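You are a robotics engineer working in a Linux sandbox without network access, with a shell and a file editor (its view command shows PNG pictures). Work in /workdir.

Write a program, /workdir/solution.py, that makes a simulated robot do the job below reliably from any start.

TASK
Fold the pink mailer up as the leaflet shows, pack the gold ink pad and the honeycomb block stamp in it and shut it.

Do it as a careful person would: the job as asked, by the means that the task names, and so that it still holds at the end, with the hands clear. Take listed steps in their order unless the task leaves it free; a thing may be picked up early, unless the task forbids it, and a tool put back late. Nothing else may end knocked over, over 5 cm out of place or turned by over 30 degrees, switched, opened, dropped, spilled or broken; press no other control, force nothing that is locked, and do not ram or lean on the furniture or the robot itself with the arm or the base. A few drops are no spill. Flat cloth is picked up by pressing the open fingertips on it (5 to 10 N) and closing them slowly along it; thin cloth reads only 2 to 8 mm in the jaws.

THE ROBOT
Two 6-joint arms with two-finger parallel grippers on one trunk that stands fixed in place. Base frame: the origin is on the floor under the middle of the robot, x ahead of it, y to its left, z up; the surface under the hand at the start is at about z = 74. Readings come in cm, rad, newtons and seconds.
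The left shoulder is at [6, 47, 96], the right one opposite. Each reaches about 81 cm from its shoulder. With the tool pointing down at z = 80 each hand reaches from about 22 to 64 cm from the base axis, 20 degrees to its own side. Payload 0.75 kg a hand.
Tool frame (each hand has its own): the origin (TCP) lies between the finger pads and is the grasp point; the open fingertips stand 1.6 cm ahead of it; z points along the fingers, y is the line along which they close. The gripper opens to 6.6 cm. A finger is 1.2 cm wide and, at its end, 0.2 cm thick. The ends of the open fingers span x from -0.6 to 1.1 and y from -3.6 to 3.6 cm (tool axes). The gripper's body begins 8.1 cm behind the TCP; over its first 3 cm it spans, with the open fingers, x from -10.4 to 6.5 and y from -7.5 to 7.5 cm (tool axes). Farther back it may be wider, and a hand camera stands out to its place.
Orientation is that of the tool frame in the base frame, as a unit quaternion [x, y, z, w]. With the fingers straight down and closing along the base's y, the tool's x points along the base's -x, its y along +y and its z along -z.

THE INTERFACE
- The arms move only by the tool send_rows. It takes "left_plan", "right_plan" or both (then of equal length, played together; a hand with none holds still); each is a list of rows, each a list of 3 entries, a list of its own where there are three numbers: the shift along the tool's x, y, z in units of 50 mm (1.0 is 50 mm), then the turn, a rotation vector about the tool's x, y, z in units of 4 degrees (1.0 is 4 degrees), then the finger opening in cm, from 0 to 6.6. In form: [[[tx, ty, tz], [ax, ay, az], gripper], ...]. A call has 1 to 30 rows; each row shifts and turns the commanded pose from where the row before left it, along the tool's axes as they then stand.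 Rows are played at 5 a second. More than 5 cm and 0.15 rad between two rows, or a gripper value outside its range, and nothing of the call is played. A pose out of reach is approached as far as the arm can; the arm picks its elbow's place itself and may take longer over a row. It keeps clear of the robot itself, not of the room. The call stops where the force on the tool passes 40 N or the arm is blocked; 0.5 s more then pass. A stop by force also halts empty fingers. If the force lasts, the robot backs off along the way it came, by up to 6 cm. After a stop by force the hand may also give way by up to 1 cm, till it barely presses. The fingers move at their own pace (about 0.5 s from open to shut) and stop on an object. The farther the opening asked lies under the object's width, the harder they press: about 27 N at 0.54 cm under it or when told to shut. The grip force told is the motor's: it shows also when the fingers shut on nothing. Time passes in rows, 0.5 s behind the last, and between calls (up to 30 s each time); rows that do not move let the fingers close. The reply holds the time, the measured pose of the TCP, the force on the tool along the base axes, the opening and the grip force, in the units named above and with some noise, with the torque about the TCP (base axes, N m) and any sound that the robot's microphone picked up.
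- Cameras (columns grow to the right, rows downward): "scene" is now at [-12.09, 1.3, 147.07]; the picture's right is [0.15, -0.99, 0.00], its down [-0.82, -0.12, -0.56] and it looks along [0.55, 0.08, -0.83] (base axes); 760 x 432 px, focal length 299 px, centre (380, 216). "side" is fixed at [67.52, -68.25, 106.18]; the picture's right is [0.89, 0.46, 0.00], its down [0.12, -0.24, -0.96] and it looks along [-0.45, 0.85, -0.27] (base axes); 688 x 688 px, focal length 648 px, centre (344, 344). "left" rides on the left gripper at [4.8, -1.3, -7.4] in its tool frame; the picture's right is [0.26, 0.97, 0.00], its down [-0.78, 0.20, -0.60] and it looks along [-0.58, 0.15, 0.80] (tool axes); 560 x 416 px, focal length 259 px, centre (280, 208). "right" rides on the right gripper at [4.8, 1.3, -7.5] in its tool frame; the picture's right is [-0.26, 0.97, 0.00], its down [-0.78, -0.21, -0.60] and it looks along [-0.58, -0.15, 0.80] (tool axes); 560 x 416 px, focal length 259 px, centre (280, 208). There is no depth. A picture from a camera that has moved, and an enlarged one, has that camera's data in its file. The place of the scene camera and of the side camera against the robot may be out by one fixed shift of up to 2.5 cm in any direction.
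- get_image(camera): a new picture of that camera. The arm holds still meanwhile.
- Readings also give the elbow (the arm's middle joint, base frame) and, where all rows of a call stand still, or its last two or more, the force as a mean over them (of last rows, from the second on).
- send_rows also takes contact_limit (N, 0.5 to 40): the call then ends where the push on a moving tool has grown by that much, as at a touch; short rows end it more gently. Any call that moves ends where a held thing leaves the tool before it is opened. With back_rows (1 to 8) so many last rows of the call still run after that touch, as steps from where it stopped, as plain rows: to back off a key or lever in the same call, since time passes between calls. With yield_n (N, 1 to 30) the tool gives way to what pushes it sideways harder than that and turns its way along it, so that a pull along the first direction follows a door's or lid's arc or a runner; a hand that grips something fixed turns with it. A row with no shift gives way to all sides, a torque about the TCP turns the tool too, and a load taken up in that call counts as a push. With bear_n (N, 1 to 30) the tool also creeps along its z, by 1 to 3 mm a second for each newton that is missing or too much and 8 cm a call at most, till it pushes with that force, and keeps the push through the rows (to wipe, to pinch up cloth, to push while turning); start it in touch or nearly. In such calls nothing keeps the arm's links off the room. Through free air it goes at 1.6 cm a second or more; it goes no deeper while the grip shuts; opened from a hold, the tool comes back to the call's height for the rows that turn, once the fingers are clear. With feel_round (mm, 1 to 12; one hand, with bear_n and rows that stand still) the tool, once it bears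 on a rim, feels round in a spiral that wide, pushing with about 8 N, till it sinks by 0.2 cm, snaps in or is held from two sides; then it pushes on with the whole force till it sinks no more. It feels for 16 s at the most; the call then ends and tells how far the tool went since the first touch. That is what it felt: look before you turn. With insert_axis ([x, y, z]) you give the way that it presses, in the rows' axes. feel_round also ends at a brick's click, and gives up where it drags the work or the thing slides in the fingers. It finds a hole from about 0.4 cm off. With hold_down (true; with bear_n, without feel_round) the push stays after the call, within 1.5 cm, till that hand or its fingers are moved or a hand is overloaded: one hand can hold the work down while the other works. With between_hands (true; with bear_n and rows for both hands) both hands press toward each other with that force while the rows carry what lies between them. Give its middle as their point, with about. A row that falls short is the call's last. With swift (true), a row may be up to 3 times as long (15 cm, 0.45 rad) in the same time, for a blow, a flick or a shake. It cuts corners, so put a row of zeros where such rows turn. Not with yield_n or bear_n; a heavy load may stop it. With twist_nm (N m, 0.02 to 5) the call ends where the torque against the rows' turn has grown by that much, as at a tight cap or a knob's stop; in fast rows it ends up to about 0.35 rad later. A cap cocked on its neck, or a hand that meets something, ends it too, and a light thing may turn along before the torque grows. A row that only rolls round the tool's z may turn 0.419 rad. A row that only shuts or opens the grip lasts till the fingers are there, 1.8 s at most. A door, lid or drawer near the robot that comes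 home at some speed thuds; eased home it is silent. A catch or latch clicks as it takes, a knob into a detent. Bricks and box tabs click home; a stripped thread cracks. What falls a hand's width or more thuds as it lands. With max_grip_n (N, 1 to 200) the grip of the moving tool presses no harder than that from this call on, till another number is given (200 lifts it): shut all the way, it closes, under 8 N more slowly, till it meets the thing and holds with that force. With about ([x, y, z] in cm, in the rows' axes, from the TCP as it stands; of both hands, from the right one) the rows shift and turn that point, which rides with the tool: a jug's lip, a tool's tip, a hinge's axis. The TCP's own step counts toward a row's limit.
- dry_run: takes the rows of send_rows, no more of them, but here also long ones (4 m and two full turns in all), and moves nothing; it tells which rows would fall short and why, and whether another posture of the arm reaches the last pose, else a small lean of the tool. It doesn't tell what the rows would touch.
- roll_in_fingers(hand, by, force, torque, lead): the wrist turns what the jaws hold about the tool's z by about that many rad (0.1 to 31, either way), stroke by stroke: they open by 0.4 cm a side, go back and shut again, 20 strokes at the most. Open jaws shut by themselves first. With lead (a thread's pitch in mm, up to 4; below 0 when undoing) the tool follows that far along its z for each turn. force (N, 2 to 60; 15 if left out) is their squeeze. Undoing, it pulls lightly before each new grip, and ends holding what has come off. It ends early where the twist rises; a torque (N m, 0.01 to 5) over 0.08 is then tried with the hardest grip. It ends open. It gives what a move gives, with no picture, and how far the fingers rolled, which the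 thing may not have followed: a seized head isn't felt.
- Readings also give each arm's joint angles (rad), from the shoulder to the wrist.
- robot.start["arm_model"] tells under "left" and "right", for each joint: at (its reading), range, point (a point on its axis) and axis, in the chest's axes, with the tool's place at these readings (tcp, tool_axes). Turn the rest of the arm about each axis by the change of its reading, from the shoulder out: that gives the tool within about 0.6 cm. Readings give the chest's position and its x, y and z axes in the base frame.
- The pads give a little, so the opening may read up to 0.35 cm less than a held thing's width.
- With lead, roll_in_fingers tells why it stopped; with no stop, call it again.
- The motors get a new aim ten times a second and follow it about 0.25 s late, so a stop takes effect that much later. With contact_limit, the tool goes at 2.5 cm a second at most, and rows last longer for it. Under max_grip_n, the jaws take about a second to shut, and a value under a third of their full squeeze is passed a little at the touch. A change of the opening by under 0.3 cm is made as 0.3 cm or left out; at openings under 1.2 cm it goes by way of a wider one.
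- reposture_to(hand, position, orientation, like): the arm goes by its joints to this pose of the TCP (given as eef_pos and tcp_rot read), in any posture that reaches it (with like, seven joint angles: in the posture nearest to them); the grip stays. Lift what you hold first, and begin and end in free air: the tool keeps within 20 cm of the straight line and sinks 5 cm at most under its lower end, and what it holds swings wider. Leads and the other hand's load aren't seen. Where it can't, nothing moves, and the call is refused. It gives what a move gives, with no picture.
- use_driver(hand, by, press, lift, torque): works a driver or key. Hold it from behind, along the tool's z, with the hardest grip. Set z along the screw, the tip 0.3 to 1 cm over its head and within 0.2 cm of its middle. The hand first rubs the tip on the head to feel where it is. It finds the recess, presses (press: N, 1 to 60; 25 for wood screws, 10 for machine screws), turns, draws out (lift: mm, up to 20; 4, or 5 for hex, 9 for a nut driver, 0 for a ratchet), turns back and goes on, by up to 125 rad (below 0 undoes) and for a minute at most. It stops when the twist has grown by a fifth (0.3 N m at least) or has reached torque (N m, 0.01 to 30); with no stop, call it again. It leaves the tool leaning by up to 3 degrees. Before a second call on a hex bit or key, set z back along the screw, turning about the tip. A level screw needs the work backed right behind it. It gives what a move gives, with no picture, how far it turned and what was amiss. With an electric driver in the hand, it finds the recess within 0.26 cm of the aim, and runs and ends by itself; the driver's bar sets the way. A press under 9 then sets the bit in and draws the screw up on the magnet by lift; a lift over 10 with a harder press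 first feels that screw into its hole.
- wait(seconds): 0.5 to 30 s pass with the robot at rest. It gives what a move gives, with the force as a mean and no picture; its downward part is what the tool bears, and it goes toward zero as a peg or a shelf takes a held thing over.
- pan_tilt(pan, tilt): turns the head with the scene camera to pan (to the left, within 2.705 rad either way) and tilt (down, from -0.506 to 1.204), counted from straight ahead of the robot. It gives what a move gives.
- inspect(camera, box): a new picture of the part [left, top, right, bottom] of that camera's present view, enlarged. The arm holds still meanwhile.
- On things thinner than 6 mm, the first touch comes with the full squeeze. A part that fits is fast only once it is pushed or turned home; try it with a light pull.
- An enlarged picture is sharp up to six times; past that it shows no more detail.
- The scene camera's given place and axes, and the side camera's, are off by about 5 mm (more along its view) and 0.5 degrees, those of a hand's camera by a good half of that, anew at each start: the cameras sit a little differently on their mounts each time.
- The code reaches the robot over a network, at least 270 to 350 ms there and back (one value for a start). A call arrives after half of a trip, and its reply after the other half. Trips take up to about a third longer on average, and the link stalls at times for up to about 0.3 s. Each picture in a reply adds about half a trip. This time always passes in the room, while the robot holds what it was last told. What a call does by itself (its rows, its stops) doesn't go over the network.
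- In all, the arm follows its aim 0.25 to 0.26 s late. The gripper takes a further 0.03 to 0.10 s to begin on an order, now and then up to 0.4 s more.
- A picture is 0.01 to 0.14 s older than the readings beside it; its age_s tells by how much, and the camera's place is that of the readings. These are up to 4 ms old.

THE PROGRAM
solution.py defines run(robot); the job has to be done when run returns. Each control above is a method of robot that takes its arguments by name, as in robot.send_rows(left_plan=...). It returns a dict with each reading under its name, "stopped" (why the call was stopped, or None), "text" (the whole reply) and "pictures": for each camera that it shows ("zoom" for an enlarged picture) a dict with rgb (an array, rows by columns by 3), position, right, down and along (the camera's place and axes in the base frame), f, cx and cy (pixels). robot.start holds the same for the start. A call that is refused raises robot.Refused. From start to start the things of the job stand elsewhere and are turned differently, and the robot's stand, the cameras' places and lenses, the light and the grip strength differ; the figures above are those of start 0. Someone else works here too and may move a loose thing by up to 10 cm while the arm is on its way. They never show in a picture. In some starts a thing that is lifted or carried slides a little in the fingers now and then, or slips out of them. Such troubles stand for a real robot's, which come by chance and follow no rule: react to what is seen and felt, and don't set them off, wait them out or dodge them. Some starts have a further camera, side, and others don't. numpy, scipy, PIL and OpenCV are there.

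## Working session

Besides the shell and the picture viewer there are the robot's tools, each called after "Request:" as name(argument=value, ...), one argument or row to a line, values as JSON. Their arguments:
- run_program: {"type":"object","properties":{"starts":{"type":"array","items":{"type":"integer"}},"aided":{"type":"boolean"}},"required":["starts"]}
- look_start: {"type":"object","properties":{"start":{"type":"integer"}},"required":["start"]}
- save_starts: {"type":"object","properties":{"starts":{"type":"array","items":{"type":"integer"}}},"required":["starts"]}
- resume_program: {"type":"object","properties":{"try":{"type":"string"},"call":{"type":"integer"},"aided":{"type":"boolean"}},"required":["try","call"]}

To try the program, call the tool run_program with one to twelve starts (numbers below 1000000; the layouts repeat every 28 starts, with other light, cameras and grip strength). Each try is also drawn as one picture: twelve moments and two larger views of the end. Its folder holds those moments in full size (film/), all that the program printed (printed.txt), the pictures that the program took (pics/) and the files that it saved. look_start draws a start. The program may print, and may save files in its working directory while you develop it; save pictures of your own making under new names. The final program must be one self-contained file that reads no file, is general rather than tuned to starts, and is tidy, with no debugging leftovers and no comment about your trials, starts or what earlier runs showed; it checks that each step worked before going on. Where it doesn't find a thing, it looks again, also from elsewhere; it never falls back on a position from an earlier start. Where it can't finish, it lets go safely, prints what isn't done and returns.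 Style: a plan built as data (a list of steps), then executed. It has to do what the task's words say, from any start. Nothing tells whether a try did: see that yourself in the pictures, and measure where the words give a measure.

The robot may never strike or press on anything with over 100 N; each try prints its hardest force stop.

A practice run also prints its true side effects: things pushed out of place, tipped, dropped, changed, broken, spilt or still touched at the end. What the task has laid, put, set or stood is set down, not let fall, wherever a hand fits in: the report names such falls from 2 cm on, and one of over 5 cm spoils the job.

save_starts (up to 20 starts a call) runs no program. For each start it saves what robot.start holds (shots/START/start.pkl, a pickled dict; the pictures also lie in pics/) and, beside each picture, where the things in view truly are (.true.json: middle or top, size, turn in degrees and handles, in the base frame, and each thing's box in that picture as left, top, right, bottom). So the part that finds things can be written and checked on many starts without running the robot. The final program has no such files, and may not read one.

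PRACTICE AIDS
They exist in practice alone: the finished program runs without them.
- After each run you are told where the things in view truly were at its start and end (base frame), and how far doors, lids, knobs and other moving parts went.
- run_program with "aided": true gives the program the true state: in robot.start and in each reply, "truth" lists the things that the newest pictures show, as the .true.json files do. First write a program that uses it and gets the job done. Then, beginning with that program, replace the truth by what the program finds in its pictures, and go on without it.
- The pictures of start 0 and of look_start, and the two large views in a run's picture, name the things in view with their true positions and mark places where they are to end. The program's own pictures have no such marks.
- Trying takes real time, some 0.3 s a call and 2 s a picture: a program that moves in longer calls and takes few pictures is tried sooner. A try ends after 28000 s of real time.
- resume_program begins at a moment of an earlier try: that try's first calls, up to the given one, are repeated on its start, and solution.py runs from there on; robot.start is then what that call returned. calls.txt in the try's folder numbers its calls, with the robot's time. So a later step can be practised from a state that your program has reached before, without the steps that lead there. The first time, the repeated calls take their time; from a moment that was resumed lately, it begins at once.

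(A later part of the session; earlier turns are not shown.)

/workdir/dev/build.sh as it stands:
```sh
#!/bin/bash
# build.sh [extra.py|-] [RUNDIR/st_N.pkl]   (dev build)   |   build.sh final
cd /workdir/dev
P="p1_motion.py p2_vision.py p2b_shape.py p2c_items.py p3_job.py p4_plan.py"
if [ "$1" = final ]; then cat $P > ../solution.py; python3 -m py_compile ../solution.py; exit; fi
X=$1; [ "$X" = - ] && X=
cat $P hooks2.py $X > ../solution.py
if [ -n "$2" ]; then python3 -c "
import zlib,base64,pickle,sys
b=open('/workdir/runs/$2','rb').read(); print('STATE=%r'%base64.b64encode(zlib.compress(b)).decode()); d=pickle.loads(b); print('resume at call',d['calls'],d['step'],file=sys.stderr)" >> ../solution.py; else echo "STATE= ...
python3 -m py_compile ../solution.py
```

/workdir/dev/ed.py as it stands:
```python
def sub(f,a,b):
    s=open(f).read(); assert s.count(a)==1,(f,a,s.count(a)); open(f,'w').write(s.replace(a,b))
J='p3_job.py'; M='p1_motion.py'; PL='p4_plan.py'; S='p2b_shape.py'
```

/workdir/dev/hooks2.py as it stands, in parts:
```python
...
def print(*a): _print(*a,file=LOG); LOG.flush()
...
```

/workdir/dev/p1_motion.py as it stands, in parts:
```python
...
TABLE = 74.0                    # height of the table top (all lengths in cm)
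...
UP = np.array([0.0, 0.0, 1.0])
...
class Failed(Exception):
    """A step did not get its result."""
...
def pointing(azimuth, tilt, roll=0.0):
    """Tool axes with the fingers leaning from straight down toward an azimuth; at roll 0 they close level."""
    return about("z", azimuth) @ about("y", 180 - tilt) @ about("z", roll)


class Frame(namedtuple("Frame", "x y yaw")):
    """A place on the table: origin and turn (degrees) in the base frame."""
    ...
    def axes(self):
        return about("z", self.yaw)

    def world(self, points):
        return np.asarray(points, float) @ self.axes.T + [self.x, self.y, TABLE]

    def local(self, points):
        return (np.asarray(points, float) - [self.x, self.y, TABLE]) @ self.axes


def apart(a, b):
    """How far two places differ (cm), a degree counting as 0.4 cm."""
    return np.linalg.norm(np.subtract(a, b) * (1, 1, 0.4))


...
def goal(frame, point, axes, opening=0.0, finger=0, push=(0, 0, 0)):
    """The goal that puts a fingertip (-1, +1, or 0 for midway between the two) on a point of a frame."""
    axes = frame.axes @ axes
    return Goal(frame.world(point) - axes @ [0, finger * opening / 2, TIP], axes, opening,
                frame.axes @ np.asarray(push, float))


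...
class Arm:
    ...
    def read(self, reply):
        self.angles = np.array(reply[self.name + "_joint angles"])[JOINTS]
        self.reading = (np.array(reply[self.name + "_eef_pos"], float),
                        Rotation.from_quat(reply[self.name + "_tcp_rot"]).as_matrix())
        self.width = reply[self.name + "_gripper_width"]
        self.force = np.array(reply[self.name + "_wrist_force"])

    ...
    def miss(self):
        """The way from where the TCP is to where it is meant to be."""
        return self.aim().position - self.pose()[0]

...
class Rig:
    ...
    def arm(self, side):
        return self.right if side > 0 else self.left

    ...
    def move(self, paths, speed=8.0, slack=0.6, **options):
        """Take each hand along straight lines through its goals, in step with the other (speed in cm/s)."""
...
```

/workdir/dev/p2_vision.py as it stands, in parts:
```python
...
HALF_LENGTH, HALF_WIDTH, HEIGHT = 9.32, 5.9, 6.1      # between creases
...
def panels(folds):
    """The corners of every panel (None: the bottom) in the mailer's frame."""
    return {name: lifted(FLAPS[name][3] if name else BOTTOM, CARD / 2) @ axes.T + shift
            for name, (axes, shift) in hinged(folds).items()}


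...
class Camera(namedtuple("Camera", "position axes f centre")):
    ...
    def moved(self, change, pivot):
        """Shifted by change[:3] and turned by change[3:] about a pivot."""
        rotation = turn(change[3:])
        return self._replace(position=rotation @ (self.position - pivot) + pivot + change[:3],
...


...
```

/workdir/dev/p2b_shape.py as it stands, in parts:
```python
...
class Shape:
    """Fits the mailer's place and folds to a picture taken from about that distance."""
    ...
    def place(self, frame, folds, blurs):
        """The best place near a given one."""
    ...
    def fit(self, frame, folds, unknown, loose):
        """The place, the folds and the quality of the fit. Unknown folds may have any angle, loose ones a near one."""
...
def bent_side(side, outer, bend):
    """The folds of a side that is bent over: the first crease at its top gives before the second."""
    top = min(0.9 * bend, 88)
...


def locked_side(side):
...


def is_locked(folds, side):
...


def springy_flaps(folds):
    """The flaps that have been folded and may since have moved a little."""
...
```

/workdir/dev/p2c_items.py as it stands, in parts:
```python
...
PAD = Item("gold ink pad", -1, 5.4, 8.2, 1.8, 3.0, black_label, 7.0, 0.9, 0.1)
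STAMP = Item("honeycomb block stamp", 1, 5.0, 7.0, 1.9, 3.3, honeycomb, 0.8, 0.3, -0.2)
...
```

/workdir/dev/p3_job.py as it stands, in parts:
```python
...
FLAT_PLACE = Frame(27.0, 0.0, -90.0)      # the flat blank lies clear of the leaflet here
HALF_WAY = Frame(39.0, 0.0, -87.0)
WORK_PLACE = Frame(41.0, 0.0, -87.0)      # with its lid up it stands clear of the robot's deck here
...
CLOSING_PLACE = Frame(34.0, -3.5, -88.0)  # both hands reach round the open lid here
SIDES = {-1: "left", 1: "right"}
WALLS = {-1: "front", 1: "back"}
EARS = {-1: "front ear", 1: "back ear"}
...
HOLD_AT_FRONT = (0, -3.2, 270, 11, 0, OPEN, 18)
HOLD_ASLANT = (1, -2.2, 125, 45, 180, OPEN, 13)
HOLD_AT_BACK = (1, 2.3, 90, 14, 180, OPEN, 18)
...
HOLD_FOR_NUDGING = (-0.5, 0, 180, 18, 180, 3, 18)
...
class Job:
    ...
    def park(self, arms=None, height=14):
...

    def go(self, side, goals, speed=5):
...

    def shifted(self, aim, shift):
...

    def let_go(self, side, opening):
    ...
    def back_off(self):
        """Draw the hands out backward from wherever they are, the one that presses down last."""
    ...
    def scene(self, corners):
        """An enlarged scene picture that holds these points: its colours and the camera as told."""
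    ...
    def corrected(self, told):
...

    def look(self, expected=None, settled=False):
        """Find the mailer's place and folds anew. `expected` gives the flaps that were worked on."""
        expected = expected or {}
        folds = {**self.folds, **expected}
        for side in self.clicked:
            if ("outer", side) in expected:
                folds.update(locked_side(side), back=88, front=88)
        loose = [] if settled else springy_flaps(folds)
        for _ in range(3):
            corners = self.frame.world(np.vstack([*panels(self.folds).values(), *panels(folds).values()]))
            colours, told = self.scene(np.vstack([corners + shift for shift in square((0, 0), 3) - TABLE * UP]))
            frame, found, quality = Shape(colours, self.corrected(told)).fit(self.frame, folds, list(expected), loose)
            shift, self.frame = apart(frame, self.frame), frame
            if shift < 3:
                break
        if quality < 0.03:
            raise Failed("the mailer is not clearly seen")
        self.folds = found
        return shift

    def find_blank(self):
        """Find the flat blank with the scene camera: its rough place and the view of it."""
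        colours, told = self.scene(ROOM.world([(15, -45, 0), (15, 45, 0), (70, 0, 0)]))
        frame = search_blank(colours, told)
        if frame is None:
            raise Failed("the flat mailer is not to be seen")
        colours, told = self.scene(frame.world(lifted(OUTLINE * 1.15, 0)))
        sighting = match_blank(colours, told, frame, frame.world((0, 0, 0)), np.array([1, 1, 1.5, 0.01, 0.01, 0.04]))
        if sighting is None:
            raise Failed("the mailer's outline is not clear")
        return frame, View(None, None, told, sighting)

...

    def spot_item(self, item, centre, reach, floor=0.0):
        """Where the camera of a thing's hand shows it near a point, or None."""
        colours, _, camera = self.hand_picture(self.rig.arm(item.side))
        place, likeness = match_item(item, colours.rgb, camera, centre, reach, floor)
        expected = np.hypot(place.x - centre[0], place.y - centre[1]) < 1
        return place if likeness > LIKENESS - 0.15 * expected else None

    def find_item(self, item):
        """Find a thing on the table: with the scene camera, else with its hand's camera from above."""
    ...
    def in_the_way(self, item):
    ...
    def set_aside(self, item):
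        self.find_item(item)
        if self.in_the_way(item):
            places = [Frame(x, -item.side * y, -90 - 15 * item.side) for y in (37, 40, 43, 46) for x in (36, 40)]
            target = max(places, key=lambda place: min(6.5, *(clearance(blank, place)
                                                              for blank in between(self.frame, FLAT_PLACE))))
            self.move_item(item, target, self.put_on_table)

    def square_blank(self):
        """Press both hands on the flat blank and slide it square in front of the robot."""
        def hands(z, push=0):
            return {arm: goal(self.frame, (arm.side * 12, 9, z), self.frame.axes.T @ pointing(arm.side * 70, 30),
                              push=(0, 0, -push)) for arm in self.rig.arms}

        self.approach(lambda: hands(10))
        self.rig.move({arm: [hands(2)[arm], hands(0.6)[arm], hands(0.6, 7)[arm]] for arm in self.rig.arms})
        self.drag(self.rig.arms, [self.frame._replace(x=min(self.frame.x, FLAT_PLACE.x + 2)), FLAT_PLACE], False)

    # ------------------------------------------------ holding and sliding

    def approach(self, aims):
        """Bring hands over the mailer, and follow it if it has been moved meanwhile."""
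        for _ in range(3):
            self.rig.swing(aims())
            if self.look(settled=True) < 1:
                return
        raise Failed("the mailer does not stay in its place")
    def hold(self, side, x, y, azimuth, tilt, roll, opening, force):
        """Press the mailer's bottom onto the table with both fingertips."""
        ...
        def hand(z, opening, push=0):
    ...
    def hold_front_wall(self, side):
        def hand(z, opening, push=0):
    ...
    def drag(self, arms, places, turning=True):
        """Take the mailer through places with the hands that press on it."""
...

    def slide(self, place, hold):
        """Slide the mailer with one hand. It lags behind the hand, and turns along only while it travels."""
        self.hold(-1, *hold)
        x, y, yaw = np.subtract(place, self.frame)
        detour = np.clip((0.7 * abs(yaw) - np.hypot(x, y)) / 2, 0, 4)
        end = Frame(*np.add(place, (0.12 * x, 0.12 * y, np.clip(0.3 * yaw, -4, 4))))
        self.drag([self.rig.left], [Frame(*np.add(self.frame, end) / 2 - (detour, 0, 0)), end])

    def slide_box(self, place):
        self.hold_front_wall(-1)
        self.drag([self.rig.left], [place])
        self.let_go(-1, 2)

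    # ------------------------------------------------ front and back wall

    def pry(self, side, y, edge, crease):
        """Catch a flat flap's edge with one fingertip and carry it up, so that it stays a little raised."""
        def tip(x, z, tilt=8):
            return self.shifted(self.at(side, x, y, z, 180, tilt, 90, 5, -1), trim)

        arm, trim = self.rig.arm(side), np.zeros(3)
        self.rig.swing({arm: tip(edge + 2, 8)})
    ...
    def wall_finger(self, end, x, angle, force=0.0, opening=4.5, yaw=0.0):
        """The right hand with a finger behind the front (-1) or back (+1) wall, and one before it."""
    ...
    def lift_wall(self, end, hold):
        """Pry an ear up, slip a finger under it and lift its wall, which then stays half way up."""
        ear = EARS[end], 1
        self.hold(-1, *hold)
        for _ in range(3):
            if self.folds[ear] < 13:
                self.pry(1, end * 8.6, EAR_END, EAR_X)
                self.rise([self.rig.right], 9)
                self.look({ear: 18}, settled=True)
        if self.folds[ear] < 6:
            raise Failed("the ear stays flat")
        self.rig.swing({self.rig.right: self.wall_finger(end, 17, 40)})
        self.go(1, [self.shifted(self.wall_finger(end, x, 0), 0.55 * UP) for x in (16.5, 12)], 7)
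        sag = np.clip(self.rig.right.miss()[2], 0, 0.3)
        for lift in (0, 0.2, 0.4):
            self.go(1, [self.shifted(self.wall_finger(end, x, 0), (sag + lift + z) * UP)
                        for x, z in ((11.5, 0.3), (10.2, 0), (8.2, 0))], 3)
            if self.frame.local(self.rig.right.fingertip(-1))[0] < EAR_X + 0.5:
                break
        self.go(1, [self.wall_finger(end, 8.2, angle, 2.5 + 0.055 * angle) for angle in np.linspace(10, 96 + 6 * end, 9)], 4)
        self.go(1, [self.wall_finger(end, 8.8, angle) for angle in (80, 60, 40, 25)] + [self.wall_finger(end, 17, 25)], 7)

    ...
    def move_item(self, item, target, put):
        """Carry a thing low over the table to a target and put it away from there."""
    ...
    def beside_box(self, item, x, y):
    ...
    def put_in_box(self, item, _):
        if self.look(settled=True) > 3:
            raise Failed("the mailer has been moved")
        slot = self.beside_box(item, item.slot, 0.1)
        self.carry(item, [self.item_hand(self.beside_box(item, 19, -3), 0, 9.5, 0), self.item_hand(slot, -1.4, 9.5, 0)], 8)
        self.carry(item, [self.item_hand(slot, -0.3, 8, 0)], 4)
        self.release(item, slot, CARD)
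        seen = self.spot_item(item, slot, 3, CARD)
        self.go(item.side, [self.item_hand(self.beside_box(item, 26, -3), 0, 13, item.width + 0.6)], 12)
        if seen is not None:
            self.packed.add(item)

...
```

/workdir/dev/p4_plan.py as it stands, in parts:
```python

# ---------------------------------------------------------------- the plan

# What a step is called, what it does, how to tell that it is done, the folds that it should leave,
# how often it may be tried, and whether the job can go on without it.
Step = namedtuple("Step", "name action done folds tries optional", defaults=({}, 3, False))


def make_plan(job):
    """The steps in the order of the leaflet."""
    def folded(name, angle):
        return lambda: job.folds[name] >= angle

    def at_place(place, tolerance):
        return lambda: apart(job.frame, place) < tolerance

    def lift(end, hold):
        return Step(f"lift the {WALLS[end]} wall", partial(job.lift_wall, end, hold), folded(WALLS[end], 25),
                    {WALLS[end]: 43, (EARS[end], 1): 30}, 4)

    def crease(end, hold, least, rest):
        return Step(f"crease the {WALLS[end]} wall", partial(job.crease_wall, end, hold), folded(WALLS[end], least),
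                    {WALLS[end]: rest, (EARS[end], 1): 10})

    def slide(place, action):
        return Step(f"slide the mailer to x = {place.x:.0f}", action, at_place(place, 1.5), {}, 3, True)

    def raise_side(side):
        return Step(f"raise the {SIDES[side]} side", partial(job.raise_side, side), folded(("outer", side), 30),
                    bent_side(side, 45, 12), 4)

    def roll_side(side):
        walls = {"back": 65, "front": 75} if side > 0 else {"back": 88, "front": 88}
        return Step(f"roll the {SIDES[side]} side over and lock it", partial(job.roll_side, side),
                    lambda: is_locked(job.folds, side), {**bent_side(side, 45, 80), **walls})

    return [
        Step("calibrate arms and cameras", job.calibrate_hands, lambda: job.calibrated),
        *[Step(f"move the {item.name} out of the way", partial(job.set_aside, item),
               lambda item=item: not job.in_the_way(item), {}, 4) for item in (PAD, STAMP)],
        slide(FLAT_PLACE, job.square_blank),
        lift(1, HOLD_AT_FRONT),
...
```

```bash
cd /workdir/dev; python3 - <<'P'
from ed import *
s=open(J).read()
a=s.index('    def look(self, expected=None'); b=s.index('    def find_blank(self):')
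s=s[:a]+'''    def look(self, expected=None, settled=False):
        """Find the mailer's place and folds anew, and give how far it has moved.

        `expected` gives the flaps that were worked on; if `settled`, no other flap can have moved."""
        expected = expected or {}
        folds = {**self.folds, **expected}
        for side in self.clicked:
            if ("outer", side) in expected:
                folds.update(locked_side(side), back=88, front=88)
        loose = [] if settled else springy_flaps(folds)
        points = np.vstack([*panels(self.folds).values(), *panels(folds).values()])
        for aside in ((0, 0, 0), (0, 18, 0), (0, -18, 0), (-9, 0, 0), (12, 0, 0)):
            frame = Frame(*np.add(self.frame, aside))
            for _ in range(3):
                colours, told = self.scene(np.vstack([frame.world(points) + (x, y, 0) for x in (-3, 3) for y in (-3, 3)]))
                last, (frame, found, quality) = frame, Shape(colours, self.corrected(told)).fit(frame, folds, list(expected), loose)
                if apart(frame, last) < 3 or quality < 0.03:
                    break
            shift = apart(frame, self.frame)
            if quality > (0.03 if shift < 3 else 0.1):
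                self.frame, self.folds = frame, found
                return shift
        raise Failed("the mailer is not clearly seen")

'''+s[b:]
a=s.index('    def slide(self, place, hold):'); b=s.index('    # ------------------------------------------------ front and back wall')
s=s[:a]+'''    def slide(self, place):
        """Slide the mailer to a place, by whatever can be held at this stage of folding."""
        if self.folds["back"] < 15:
            self.slide_blank(place)
        elif self.clicked:
            side = min(self.clicked)
            self.hold_front_wall(side)
            self.drag([self.rig.arm(side)], [place])
            self.let_go(side, 2)
        elif self.folds["back ear", 1] > 50:
            self.slide_by_bottom(place, HOLD_FOR_NUDGING)
        else:
            self.slide_by_bottom(place, HOLD_AT_BACK if self.folds["back"] > 50 else HOLD_AT_FRONT)

    def slide_blank(self, place):
        """Slide the flat blank with both hands pressed on it."""
        def hands(z, push=0):
            return {arm: goal(self.frame, (arm.side * 12, 9, z), self.frame.axes.T @ pointing(arm.side * 70, 30),
                              push=(0, 0, -push)) for arm in self.rig.arms}

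        self.approach(lambda: hands(10))
        self.rig.move({arm: [hands(2)[arm], hands(0.6)[arm], hands(0.6, 7)[arm]] for arm in self.rig.arms})
        self.drag(self.rig.arms, [self.frame._replace(x=min(self.frame.x, place.x + 2)), place], False)

    def slide_by_bottom(self, place, hold):
        """Slide the mailer with one hand. It lags behind the hand, and turns along only while it travels."""
        self.hold(-1, *hold)
        x, y, yaw = np.subtract(place, self.frame)
        detour = np.clip((0.7 * abs(yaw) - np.hypot(x, y)) / 2, 0, 4)
        end = Frame(*np.add(place, (0.12 * x, 0.12 * y, np.clip(0.3 * yaw, -4, 4))))
        self.drag([self.rig.left], [Frame(*np.add(self.frame, end) / 2 - (detour, 0, 0)), end])

'''+s[b:]
a=s.index('    def square_blank(self):'); b=s.index('    # ------------------------------------------------ holding and sliding')
s=s[:a]+s[b:]
open(J,'w').write(s)
sub(J,'''        self.go(1, [self.shifted(self.wall_finger(end, x, 0), 0.55 * UP) for x in (16.5, 12)], 7)
        sag = np.clip(self.rig.right.miss()[2], 0, 0.3)
''','''        self.go(1, [self.shifted(self.wall_finger(end, 16.5, 0), 0.35 * UP)], 7)
        self.go(1, [self.shifted(self.wall_finger(end, 12.5, 0), 0.35 * UP)], 5)
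        sag = np.clip(self.rig.right.miss()[2], 0, 0.3)
''')
sub(J,'''    def spot_item(self, item, centre, reach, floor=0.0):''','''    def spot_item(self, item, centre, reach, floor=0.0):''')
sub(J,'''        expected = np.hypot(place.x - centre[0], place.y - centre[1]) < 1
''','''        expected = np.hypot(place.x - centre[0], place.y - centre[1]) < 1 or floor > 0
''')
sub(J,'''        self.find_item(item)
        self.move_item(item, self.beside_box(item, 26, -3), self.put_in_box)
''','''        x, y, _ = self.frame.local((*self.find_item(item)[:2], TABLE))
        if abs(x) < HALF_LENGTH - 2 and abs(y) < HALF_WIDTH - 1:
            self.packed.add(item)
        else:
            self.move_item(item, self.beside_box(item, 26, -3), self.put_in_box)
''')
sub(J,'''        if self.look(settled=True) > 3:''','''        if self.look(settled=True) > 3:''')
open(PL,'w').write('''

# ---------------------------------------------------------------- the plan

# What a step is called, what it does, how to tell that it is done, the folds that it should leave, how often it may
# be tried, whether the job can go on without it, and where the mailer has to lie for it.
Step = namedtuple("Step", "name action done folds tries optional place", defaults=({}, 3, False, None))


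def sliding(job, place):
    return Step(f"slide the mailer to x = {place.x:.0f}", partial(job.slide, place),
                lambda: apart(job.frame, place) < 1.7, optional=True)


def make_plan(job):
    """The steps in the order of the leaflet."""
    def folded(name, angle):
        return lambda: job.folds[name] >= angle

    def at(place, *steps):
        return [sliding(job, place), *(step._replace(place=place) for step in steps)]

    def lift(end, hold):
        return Step(f"lift the {WALLS[end]} wall", partial(job.lift_wall, end, hold), folded(WALLS[end], 25),
                    {WALLS[end]: 43, (EARS[end], 1): 30}, 4)

    def crease(end, hold, least, rest):
        return Step(f"crease the {WALLS[end]} wall", partial(job.crease_wall, end, hold), folded(WALLS[end], least),
                    {WALLS[end]: rest, (EARS[end], 1): 10}, 4)

    def fold_ear(side, end):
        return Step(f"fold the {SIDES[side]} {EARS[end]} in", partial(job.fold_ear, side, end),
                    folded((EARS[end], side), 55), {(EARS[end], side): 75})

    def raise_side(side):
        return Step(f"raise the {SIDES[side]} side", partial(job.raise_side, side), folded(("outer", side), 30),
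                    bent_side(side, 45, 12), 4)

    def roll_side(side, back, front):
        return Step(f"roll the {SIDES[side]} side over and lock it", partial(job.roll_side, side),
                    lambda: is_locked(job.folds, side), {**bent_side(side, 45, 80), "back": back, "front": front}, 4)

    def set_aside(item):
        return Step(f"move the {item.name} out of the way", partial(job.set_aside, item),
                    lambda: not job.in_the_way(item), {}, 4)

    def pack(item):
        return Step(f"pack the {item.name}", partial(job.pack, item), lambda: item in job.packed, {}, 5)

    def fold_wing(side):
        return Step(f"fold the {SIDES[side]} wing", partial(job.fold_wing, side), folded(("wing", side), 82),
                    {("wing", side): 95})

    return [
        Step("calibrate arms and cameras", job.calibrate_hands, lambda: job.calibrated),
        set_aside(PAD),
        set_aside(STAMP),
        *at(FLAT_PLACE, lift(1, HOLD_AT_FRONT)),
        *at(HALF_WAY, crease(1, HOLD_ASLANT, 55, 63)),
        *at(WORK_PLACE,
            lift(-1, HOLD_AT_BACK),
            crease(-1, HOLD_AT_BACK, 66, 73),
            *(fold_ear(side, end) for side in (1, -1) for end in (1, -1)),
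            Step("stand the long walls up", job.nudge_walls, lambda: job.folds["back"] + job.folds["front"] >= 136,
                 {"back": 63, "front": 73}, 1, True),
            raise_side(1),
            roll_side(1, 65, 75),
            Step("fold the left ears further in", job.spread_ears,
                 lambda: job.spread and min(job.folds[ear, -1] for ear in EARS.values()) >= 76,
                 {(ear, -1): 90 for ear in EARS.values()}, 2, True),
            raise_side(-1),
            roll_side(-1, 88, 88),
            pack(PAD),
            pack(STAMP)),
        *at(CLOSING_PLACE,
            Step("fold the tuck flap", job.fold_tuck, folded("tuck", 42), {"tuck": 56}),
            fold_wing(1),
            fold_wing(-1)),
        Step("shut the lid", job.shut_lid, lambda: job.lid >= 86, {}, 5),
    ]


def attempt(job, step):
    """Try a step once, take the hands away and look at what has come of it."""
    try:
        step.action()
    except (Failed, job.robot.Refused) as trouble:
        print(f"Could not {step.name}: {trouble}")
        job.back_off()
    job.park()
    if job.calibrated:
        job.look(step.folds)


def carry_out(job, step):
    """Try a step until it is done. A mailer that has strayed is slid back first, the more readily after a failure."""
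    for number in range(step.tries):
        if step.done():
            break
        if step.place and apart(job.frame, step.place) > (3.5 if number else 5.5):
            carry_out(job, sliding(job, step.place))
        attempt(job, step)
    return step.done()


def execute(job, plan):
    """Work through the plan. Gives the steps that are left undone."""
    for number, step in enumerate(plan):
        try:
            if not carry_out(job, step) and not step.optional:
                return plan[number:]
        except (Failed, job.robot.Refused) as trouble:
            print(f"Cannot go on: {trouble}")
            return plan[number:]
    return []


def run(robot):
    job = Job(robot)
    undone = execute(job, make_plan(job))
    if undone:
        print("Not done: " + "; ".join(step.name for step in undone))
    else:
        print("The mailer is folded, packed and shut.")
''')
P
grep -n "square(" p3_job.py; cat mock.py | head -70; ./build.sh - 092_start20/st_357.pkl;  python3 mock.py 1 2>&1 | tail -7
```

```text
39:def square(centre, half):
191:            colours, told = self.scene(square(centre, 24))
# offline smoke test: perfect kinematic robot, perception stubbed.  mock.py [dx dy dyaw]
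import sys,pickle,os
for f in "p1_motion.py p2_vision.py p2b_shape.py p2c_items.py p3_job.py p4_plan.py".split(): exec(compile(open('/workdir/dev/'+f).read(),f,'exec'))
class R:
    start=pickle.load(open('/workdir/shots/3/start.pkl','rb'))
    class Refused(Exception): pass
def trial(off,pad,stamp,blank):
    j=Job(R); out=[]
    def play(tracks,carrying=False,**o):
        for a,t in tracks.items():
            a.target,a.opening,a.push=t[-1]; a.angles=a.target; a.width=a.opening
    j.rig.play=play; j.rig.pause=lambda *a:None; j.holds=lambda it:True
    j.frame=Frame(*blank); j.calibrated=True; j.park(); L={PAD:Frame(*pad),STAMP:Frame(*stamp)}
    def look(e=None,settled=False):
        j.folds.update(e or {}); j.folds.update({k:v for k,v in (e or {}).items()})
        if j.frame in (FLAT_PLACE,HALF_WAY,WORK_PLACE,CLOSING_PLACE): j.frame=Frame(*np.add(j.frame,off)); j.offd=True
        return 0
    j.look=look
    def find(it): j.lying[it]=j.lying.get(it,L[it]); return j.lying[it]
    j.back_off=lambda:out.append('backoff'); j.find_item=find; j.measure_lid=lambda:j.rig.swing({j.rig.right:j.at(1,16,-1,11,180,58,0,OPEN)}); j.spot_item=lambda it,c,r,f=0: c if isinstance(c,Frame) else Frame(c[0],c[1],-90)
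    for s in make_plan(j)[1:]:
        try: s.action(); j.park()
        except Failed as e: out.append('%s: %s'%(s.name,e)); j.back_off(); j.park()
        look(s.folds)
    return out
if __name__=='__main__':
    import json
    for k,off in enumerate([(0,0,0),(2,0,5),(-2,0,-5),(2,2,-5),(-2,-2,5),(0,2,5),(0,-2,-5)]*int(sys.argv[1])):
        T={t['name']:(*t['centre'][:2],t.get('yaw')) for t in json.load(open('/workdir/shots/%d/pics/000_scene.true.json'%k))['things'] if 'centre' in t}
        f=lambda t:(t[0],t[1],t[2]%180-180)
        print(k,off,trial(np.add(off,1e-6),f(T[PAD.name]),f(T[STAMP.name]),T['pink mailer']),flush=True)
0 (0, 0, 0) []
1 (2, 0, 5) []
2 (-2, 0, -5) []
3 (2, 2, -5) []
4 (-2, -2, 5) []
5 (0, 2, 5) []
6 (0, -2, -5) []resume at call 357 crease the front wall
```

```bash
cd /workdir/dev; sed -i "s/^        look(s.folds)/        look(s.folds)\n        if s.name.startswith('roll'): j.clicked.add(1 if 'right' in s.name else -1)/" mock.py; python3 mock.py 1 | tr '\n' ' '; echo "UNTIL='fold the left back ear in'" > x21.py; ./build.sh x21.py 092_start20/st_357.pkl
```

```text
0 (0, 0, 0) [] 1 (2, 0, 5) [] 2 (-2, 0, -5) [] 3 (2, 2, -5) [] 4 (-2, -2, 5) [] 5 (0, 2, 5) [] 6 (0, -2, -5) [] resume at call 357 crease the front wall
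```

Request:
resume_program(
  try="092_start20",
  call=357,
  aided=true,
)

```text
start 20: the program ran to its end; ended at 750 s after 156 calls; force stops 2, the hardest at 40 N; side effects: none; picture: runs/093_start20/film.png
truly, at the start (base frame, cm): pink mailer middle [28.2, 12.9, 74.1], turned -125.0 degrees; gold ink pad middle [39.7, 41.1, 74.9], turned 39.0 degrees; pink mailer inside top [28.6, 12.7, 74.3], turned -125.0 degrees; honeycomb block stamp middle [31.2, -18.0, 74.9], turned 4.0 degrees; pink mailer back wall middle [35.6, 7.8, 74.1], turned to -0.0 degrees (shut 90.0, open 0.0); pink mailer right back ear middle [28.7, -1.6, 74.1], turned to 0.0 degrees (shut 90.0, open 0.0); pink mailer right lid wing middle [36.8, -5.9, 74.1], turned to 0.0 degrees (shut 90.0, open 0.0); pink mailer lid middle [42.7, 2.7, 74.1], turned to -0.0 degrees (shut 90.0, open 0.0); pink mailer right outer wall middle [21.1, 2.8, 74.1], turned to -0.0 degrees (shut 90.0, open 0.0); pink mailer tuck flap middle [49.6, -2.2, 74.1], turned to -0.0 degrees (shut 90.0, open 0.0); pink mailer right wall top middle [19.1, 0.0, 74.1], turned to 0.0 degrees (shut 90.0, open 0.0); pink mailer left lid wing middle [48.8, 11.2, 74.1], turned to 0.0 degrees (shut 90.0, open 0.0); pink mailer left back ear middle [42.1, 17.3, 74.1], turned to 0.0 degrees (shut 90.0, open 0.0); pink mailer right inner wall middle [17.2, -2.7, 74.1], turned to 0.0 degrees (shut 90.0, open 0.0); pink mailer left outer wall middle [35.4, 23.1, 74.1], turned to -0.0 degrees (shut 90.0, open 0.0); pink mailer front wall middle [21.0, 18.1, 74.1], turned to 0.0 degrees (shut 90.0, open 0.0)
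truly, at the end (base frame, cm): pink mailer middle [39.4, 0.8, 74.1], turned -95.0 degrees; gold ink pad middle [39.7, 41.1, 74.9], turned 39.0 degrees; pink mailer inside top [39.8, 0.7, 74.3], turned -95.0 degrees; honeycomb block stamp middle [35.6, -36.8, 74.9], turned 75.0 degrees; pink mailer right inner wall middle [37.7, -18.3, 74.2], turned to -0.0 degrees (shut 90.0, open 0.0); pink mailer left inner wall middle [41.1, 19.8, 74.2], turned to 0.0 degrees (shut 90.0, open 0.0); pink mailer left front ear middle [33.0, 13.0, 76.6], turned to -7.0 degrees (shut 90.0, open 0.0); pink mailer right wall top middle [38.0, -14.9, 74.2], turned to 0.7 degrees (shut 90.0, open 0.0); pink mailer left wall top middle [40.8, 16.5, 74.2], turned to -0.0 degrees (shut 90.0, open 0.0); pink mailer right front ear middle [33.6, -8.4, 77.9], turned to 75.2 degrees (shut 90.0, open 0.0); pink mailer left outer wall middle [40.5, 13.1, 74.2], turned to 0.0 degrees (shut 90.0, open 0.0); pink mailer right outer wall middle [38.3, -11.6, 74.2], turned to 0.0 degrees (shut 90.0, open 0.0); pink mailer right back ear middle [44.0, -9.4, 78.0], turned to 73.6 degrees (shut 90.0, open 0.0); pink mailer right lid wing middle [51.6, -10.8, 83.6], turned to -12.0 degrees (shut 90.0, open 0.0); pink mailer left back ear middle [45.8, 10.0, 78.0], turned to 73.6 degrees (shut 90.0, open 0.0); pink mailer left lid wing middle [53.1, 10.1, 83.9], turned to 0.1 degrees (shut 90.0, open 0.0)
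truly, parts that move: pink mailer back wall turns from 90 (shut) to 0 (open) degrees: -0 at the start, -0 to 132.7 on the way, 54.8 at the end; pink mailer right back ear turns from 90 (shut) to 0 (open) degrees: 0 at the start, -11.8 to 142.2 on the way, 73.6 at the end; pink mailer right lid wing turns from 90 (shut) to 0 (open) degrees: 0 at the start, -24.4 to 1.4 on the way, -12 at the end; pink mailer lid turns from 90 (shut) to 0 (open) degrees: -0 at the start, -8.5 to 0.9 on the way, -0.4 at the end; pink mailer right outer wall turns from 90 (shut) to 0 (open) degrees: -0 at the start, -0 to 0.7 on the way, 0 at the end; pink mailer tuck flap turns from 90 (shut) to 0 (open) degrees: -0 at the start, -0 to -0 on the way, -0 at the end; pink mailer right wall top turns from 90 (shut) to 0 (open) degrees: 0 at the start, -0.1 to 0.9 on the way, 0.7 at the end; pink mailer left lid wing turns from 90 (shut) to 0 (open) degrees: 0 at the start, 0 to 0.1 on the way, 0.1 at the end
ALL DONE | repeated: [['slide the mailer to x = 41', 3]] lid -0.4
```

```bash
cd /workdir/dev; ./s.sh 093_start20 | sed 's/MIS Rwing 0.-12//g'; ./s.sh 093_start20 357 440 | grep -E "drag|LOOK [0-9]+ q|hold" | cut -c1-120 | head -34; grep -E "B=" ../runs/093_start20/dev.txt | sed 's/|.*\(B=[0-9]*\).*/ \1/' | tr '\n' ' '; for s in 16 17 18 19 21; do grep "LOOK.*B=" ../runs/092_start$s/dev.txt | sed 's/.*\(B=[0-9]*\).*/\1/' | head -4| tr '\n' ' '; echo -n "; "; done
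```

```text
357 slide 41 [40.6 1 -102.6]  NOT | 385 slide 41 [39.7 0.3 -97.7]  NOT | 411 slide 41 [39.9 0.2 -95.3]  NOT | 435 crease front wall F=76 Rfe=0  | 456 fold right back ear in Rbe=75  | 475 fold right front ear in Rfe=76  | 494 fold left back ear in Lbe=73 
LOOK 360 q0.36 [44.2 3.1 -106.7] err [0 0 0.1] MIS Rwing 0/-12
362 hold | B=60 Rbe=-2 F=46 Rfe=20 | 44.5 3.2 74.1 -107 t0 l[-1.2 1.6 0.1] e[-0.2 -0.7 -0.3] F[-2 -2 23] w6.54
LOOK 363 q0.38 [44.2 3.1 -106.6] err [0 0 0.1]
365 drag | | 44.4 3.2 74.1 -107 t0 l[-1.2 1.4 0.2] e[0.1 -0.1 -0.2] F[5 10 3] w6.57
367 drag | | 43.2 3.3 74.1 -105 t0 l[-1 0 0.2] e[-0.7 0.1 -0.2] F[3 9 4] w6.60
369 drag | | 41.2 2.7 74.1 -104 t0 l[0.4 -2.2 0.3] e[-0.8 -0.2 -0.2] F[1 5 5] w6.57
371 drag | | 40.2 2.2 74.1 -104 t0 l[1.4 -3.6 0.1] e[-1 0.1 -0.4] F[1 7 5] w6.57
373 drag | | 40.6 1.1 74.1 -103 t0 l[2.9 -2.6 0.2] e[-0.1 0 -0.3] F[-8 -9 4] w6.60
375 drag | | 41.1 0.8 74.1 -103 t0 l[3.1 -1.6 0.2] e[0.1 -0.2 -0.3] F[-8 -10 6] w6.60
377 drag | | 41.1 0.8 74.1 -103 t0 l[3.1 -1.6 0.2] e[0.5 -0.3 -0.3] F[7 4 5] w6.60
379 drag | | 41.1 0.9 74.1 -103 t0 l[2.8 -1.8 0.2] e[-0.2 -0.1 -0.2] F[-8 -7 4] w6.60
LOOK 385 q0.37 [40.6 1 -102.6] err [0 0 0.3] MIS Rwing 0/-12
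LOOK 388 q0.36 [40.7 1 -102.7] err [0 0 0.1] MIS Rwing 0/-12
390 hold | | 40.9 1.1 74.1 -103 t0 l[-1.3 1.7 0.2] e[-0.3 -0.6 -0.2] F[-5 -6 24] w6.48
LOOK 391 q0.37 [40.7 1 -102.7] err [0 0 0.2]
393 drag | | 40.9 1.1 74.1 -103 t0 l[-1.4 1.6 0.2] e[-0.1 0 -0.3] F[6 7 3] w6.54
395 drag | | 39.7 1.2 74.1 -101 t0 l[-1.3 0 0.2] e[-0.5 0.2 -0.3] F[4 9 4] w6.60
397 drag | | 38.2 1.0 74.1 -101 t0 l[-0.7 -2 0.2] e[-0.9 0.3 -0.3] F[2 6 6] w6.57
399 drag | | 39.0 0.3 74.1 -99 t0 l[-0.1 -0.4 0.2] e[-0.3 0.1 -0.2] F[-6 -6 3] w6.60
401 drag | | 40.1 0.1 74.1 -98 t0 l[-0.2 1.3 0.2] e[0.2 -0.3 -0.2] F[-2 -4 3] w6.60
403 drag | | 40.3 0.1 74.1 -98 t0 l[-0.3 1.4 0.2] e[0.5 -0.4 -0.3] F[8 4 6] w6.60
405 drag | | 40.2 0.1 74.1 -98 t0 l[-0.3 1.3 0.2] e[0 -0.1 -0.3] F[0 1 6] w6.60
LOOK 411 q0.37 [39.7 0.3 -97.7] err [0 0 0.2] MIS Rwing 0/-12
LOOK 414 q0.36 [39.7 0.3 -97.7] err [0 0 0.2] MIS Rwing 0/-12
416 hold | | 40.0 0.3 74.1 -98 t0 l[-1.5 1.8 0.1] e[-0.5 -0.5 -0.3] F[0 1 24] w6.48
LOOK 417 q0.37 [39.7 0.3 -97.7] err [0 0 0.4]
419 drag | | 39.9 0.4 74.1 -98 t0 l[-1.7 1.7 0.2] e[-0.1 -0.1 -0.3] F[8 7 4] w6.57
421 drag | | 38.1 0.8 74.1 -96 t0 l[-1.9 -0.7 0.2] e[-0.7 -0.1 -0.3] F[6 8 3] w6.60
423 drag | B=59 | 39.3 0.0 74.1 -95 t0 l[-1.2 0.9 0.2] e[-0.1 -0.2 -0.2] F[-6 -8 5] w6.60
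425 drag | | 40.4 0.0 74.1 -95 t0 l[-1.6 2.8 0.2] e[0.1 -0.2 -0.2] F[-6 -8 4] w6.60
427 drag | | 40.5 0.0 74.1 -95 t0 l[-1.6 2.8 0.2] e[0.2 -0.2 -0.2] F[10 6 3] w6.57
429 drag | | 40.5 0.0 74.1 -95 t0 l[-1.6 2.8 0.2] e[0 0 -0.2] F[6 8 4] w6.57
LOOK 435 q0.36 [39.9 0.2 -95.3] err [-0.1 0 0.1] MIS Rwing 0/-12
LOOK 438 q0.36 [39.9 0.2 -95.3] err [-0.1 0 0.1] MIS Rwing 0/-12
  362 hold  B=60   423 drag  B=59   468 fold_ear  B=55 B=40 B=63 B=59 B=87 ; B=42 B=62 B=58 B=82 ; B=40 B=61 B=58 B=84 ; B=41 B=60 B=56 B=82 ; B=42 B=63 B=64 B=85 ; 
```

```bash
cd /workdir/dev; python3 - <<'P'
from ed import *
s=open(J).read()
a=s.index('    def slide(self, place):'); b=s.index('    # ------------------------------------------------ front and back wall')
s=s[:a]+'''    def slide(self, place):
        """Slide the mailer to a place: by its front wall once that is fast, till then by its flat flaps."""
        if self.clicked:
            side = min(self.clicked)
            self.hold_front_wall(side)
            self.drag([self.rig.arm(side)], [place])
            self.let_go(side, 2)
        elif self.folds["outer", 1] < 20:
            self.slide_flat(place, *((12, 9) if self.folds["back"] < 15 else (13.5, 1.5)))

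    def slide_flat(self, place, x, y):
        """Slide the mailer with both hands pressed on it. They go a little farther, because it lags behind them."""
        def hands(z, push=0):
            return {arm: goal(self.frame, (arm.side * x, y, z), self.frame.axes.T @ pointing(arm.side * 70, 30),
                              push=(0, 0, -push)) for arm in self.rig.arms}

        self.approach(lambda: hands(10))
        self.rig.move({arm: [hands(2)[arm], hands(0.6)[arm], hands(0.6, 7)[arm]] for arm in self.rig.arms})
        end = Frame(*place + np.clip(np.subtract(place, self.frame) * (0.1, 0.1, 0.4), -5, 5))
        self.drag(self.rig.arms, [self.frame._replace(x=min(self.frame.x, place.x + 2)), end], False)

'''+s[b:]
open(J,'w').write(s)
P
python3 mock.py 4 | grep -v "\[\]"; ./build.sh x21.py 092_start20/st_357.pkl; sed -i "s/UNTIL=.*/UNTIL='crease the front wall'/" x21.py; ./build.sh x21.py 092_start20/st_357.pkl
```

```text
resume at call 357 crease the front wall
resume at call 357 crease the front wall
```

Request:
resume_program(
  try="092_start20",
  call=357,
  aided=true,
)

```text
start 20: the program ran to its end; ended at 578 s after 45 calls; force stops 0; side effects: none; picture: runs/094_start20/film.png
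truly, at the start (base frame, cm): pink mailer middle [28.2, 12.9, 74.1], turned -125.0 degrees; gold ink pad middle [39.7, 41.1, 74.9], turned 39.0 degrees; pink mailer inside top [28.6, 12.7, 74.3], turned -125.0 degrees; honeycomb block stamp middle [31.2, -18.0, 74.9], turned 4.0 degrees; pink mailer back wall middle [35.6, 7.8, 74.1], turned to -0.0 degrees (shut 90.0, open 0.0); pink mailer right back ear middle [28.7, -1.6, 74.1], turned to 0.0 degrees (shut 90.0, open 0.0); pink mailer right lid wing middle [36.8, -5.9, 74.1], turned to 0.0 degrees (shut 90.0, open 0.0); pink mailer lid middle [42.7, 2.7, 74.1], turned to -0.0 degrees (shut 90.0, open 0.0); pink mailer right outer wall middle [21.1, 2.8, 74.1], turned to -0.0 degrees (shut 90.0, open 0.0); pink mailer tuck flap middle [49.6, -2.2, 74.1], turned to -0.0 degrees (shut 90.0, open 0.0); pink mailer right wall top middle [19.1, 0.0, 74.1], turned to 0.0 degrees (shut 90.0, open 0.0); pink mailer left lid wing middle [48.8, 11.2, 74.1], turned to 0.0 degrees (shut 90.0, open 0.0); pink mailer left back ear middle [42.1, 17.3, 74.1], turned to 0.0 degrees (shut 90.0, open 0.0); pink mailer right inner wall middle [17.2, -2.7, 74.1], turned to 0.0 degrees (shut 90.0, open 0.0); pink mailer left outer wall middle [35.4, 23.1, 74.1], turned to -0.0 degrees (shut 90.0, open 0.0); pink mailer front wall middle [21.0, 18.1, 74.1], turned to 0.0 degrees (shut 90.0, open 0.0)
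truly, at the end (base frame, cm): pink mailer middle [41.4, 0.5, 74.1], turned -86.0 degrees; gold ink pad middle [39.7, 41.1, 74.9], turned 39.0 degrees; pink mailer inside top [41.8, 0.5, 74.3], turned -86.0 degrees; honeycomb block stamp middle [35.6, -36.8, 74.9], turned 75.0 degrees; pink mailer left inner wall middle [39.9, 19.5, 74.2], turned to 0.1 degrees (shut 90.0, open 0.0); pink mailer right inner wall middle [42.8, -18.6, 74.2], turned to -0.0 degrees (shut 90.0, open 0.0); pink mailer left wall top middle [40.2, 16.2, 74.2], turned to 0.3 degrees (shut 90.0, open 0.0); pink mailer left front ear middle [33.6, 11.5, 76.9], turned to -4.8 degrees (shut 90.0, open 0.0); pink mailer right front ear middle [35.5, -11.6, 76.9], turned to -2.2 degrees (shut 90.0, open 0.0); pink mailer right wall top middle [42.6, -15.3, 74.2], turned to 0.8 degrees (shut 90.0, open 0.0); pink mailer left outer wall middle [40.4, 12.8, 74.2], turned to 0.0 degrees (shut 90.0, open 0.0); pink mailer left lid wing middle [52.7, 11.8, 84.3], turned to 0.1 degrees (shut 90.0, open 0.0); pink mailer right outer wall middle [42.3, -11.9, 74.2], turned to 0.0 degrees (shut 90.0, open 0.0); pink mailer left back ear middle [47.9, 12.6, 76.6], turned to -0.3 degrees (shut 90.0, open 0.0); pink mailer right back ear middle [49.7, -10.5, 76.6], turned to -2.4 degrees (shut 90.0, open 0.0); pink mailer right lid wing middle [54.7, -8.9, 84.1], turned to -12.0 degrees (shut 90.0, open 0.0)
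truly, parts that move: pink mailer back wall turns from 90 (shut) to 0 (open) degrees: -0 at the start, -0 to 58.8 on the way, 58.7 at the end; pink mailer right back ear turns from 90 (shut) to 0 (open) degrees: 0 at the start, -2.4 to 0 on the way, -2.4 at the end; pink mailer right lid wing turns from 90 (shut) to 0 (open) degrees: 0 at the start, -12.1 to 0 on the way, -12 at the end; pink mailer lid turns from 90 (shut) to 0 (open) degrees: -0 at the start, -0.3 to -0 on the way, -0.3 at the end; pink mailer right outer wall turns from 90 (shut) to 0 (open) degrees: -0 at the start, -0.1 to 0.1 on the way, 0 at the end; pink mailer tuck flap turns from 90 (shut) to 0 (open) degrees: -0 at the start, -0 to -0 on the way, -0 at the end; pink mailer right wall top turns from 90 (shut) to 0 (open) degrees: 0 at the start, -0.1 to 0.9 on the way, 0.8 at the end; pink mailer left lid wing turns from 90 (shut) to 0 (open) degrees: 0 at the start, 0 to 0.1 on the way, 0.1 at the end
ALL DONE | repeated: [] lid -0.3
```

```bash
cd /workdir/dev; ./build.sh -
echo ok
```

```text
ok
```

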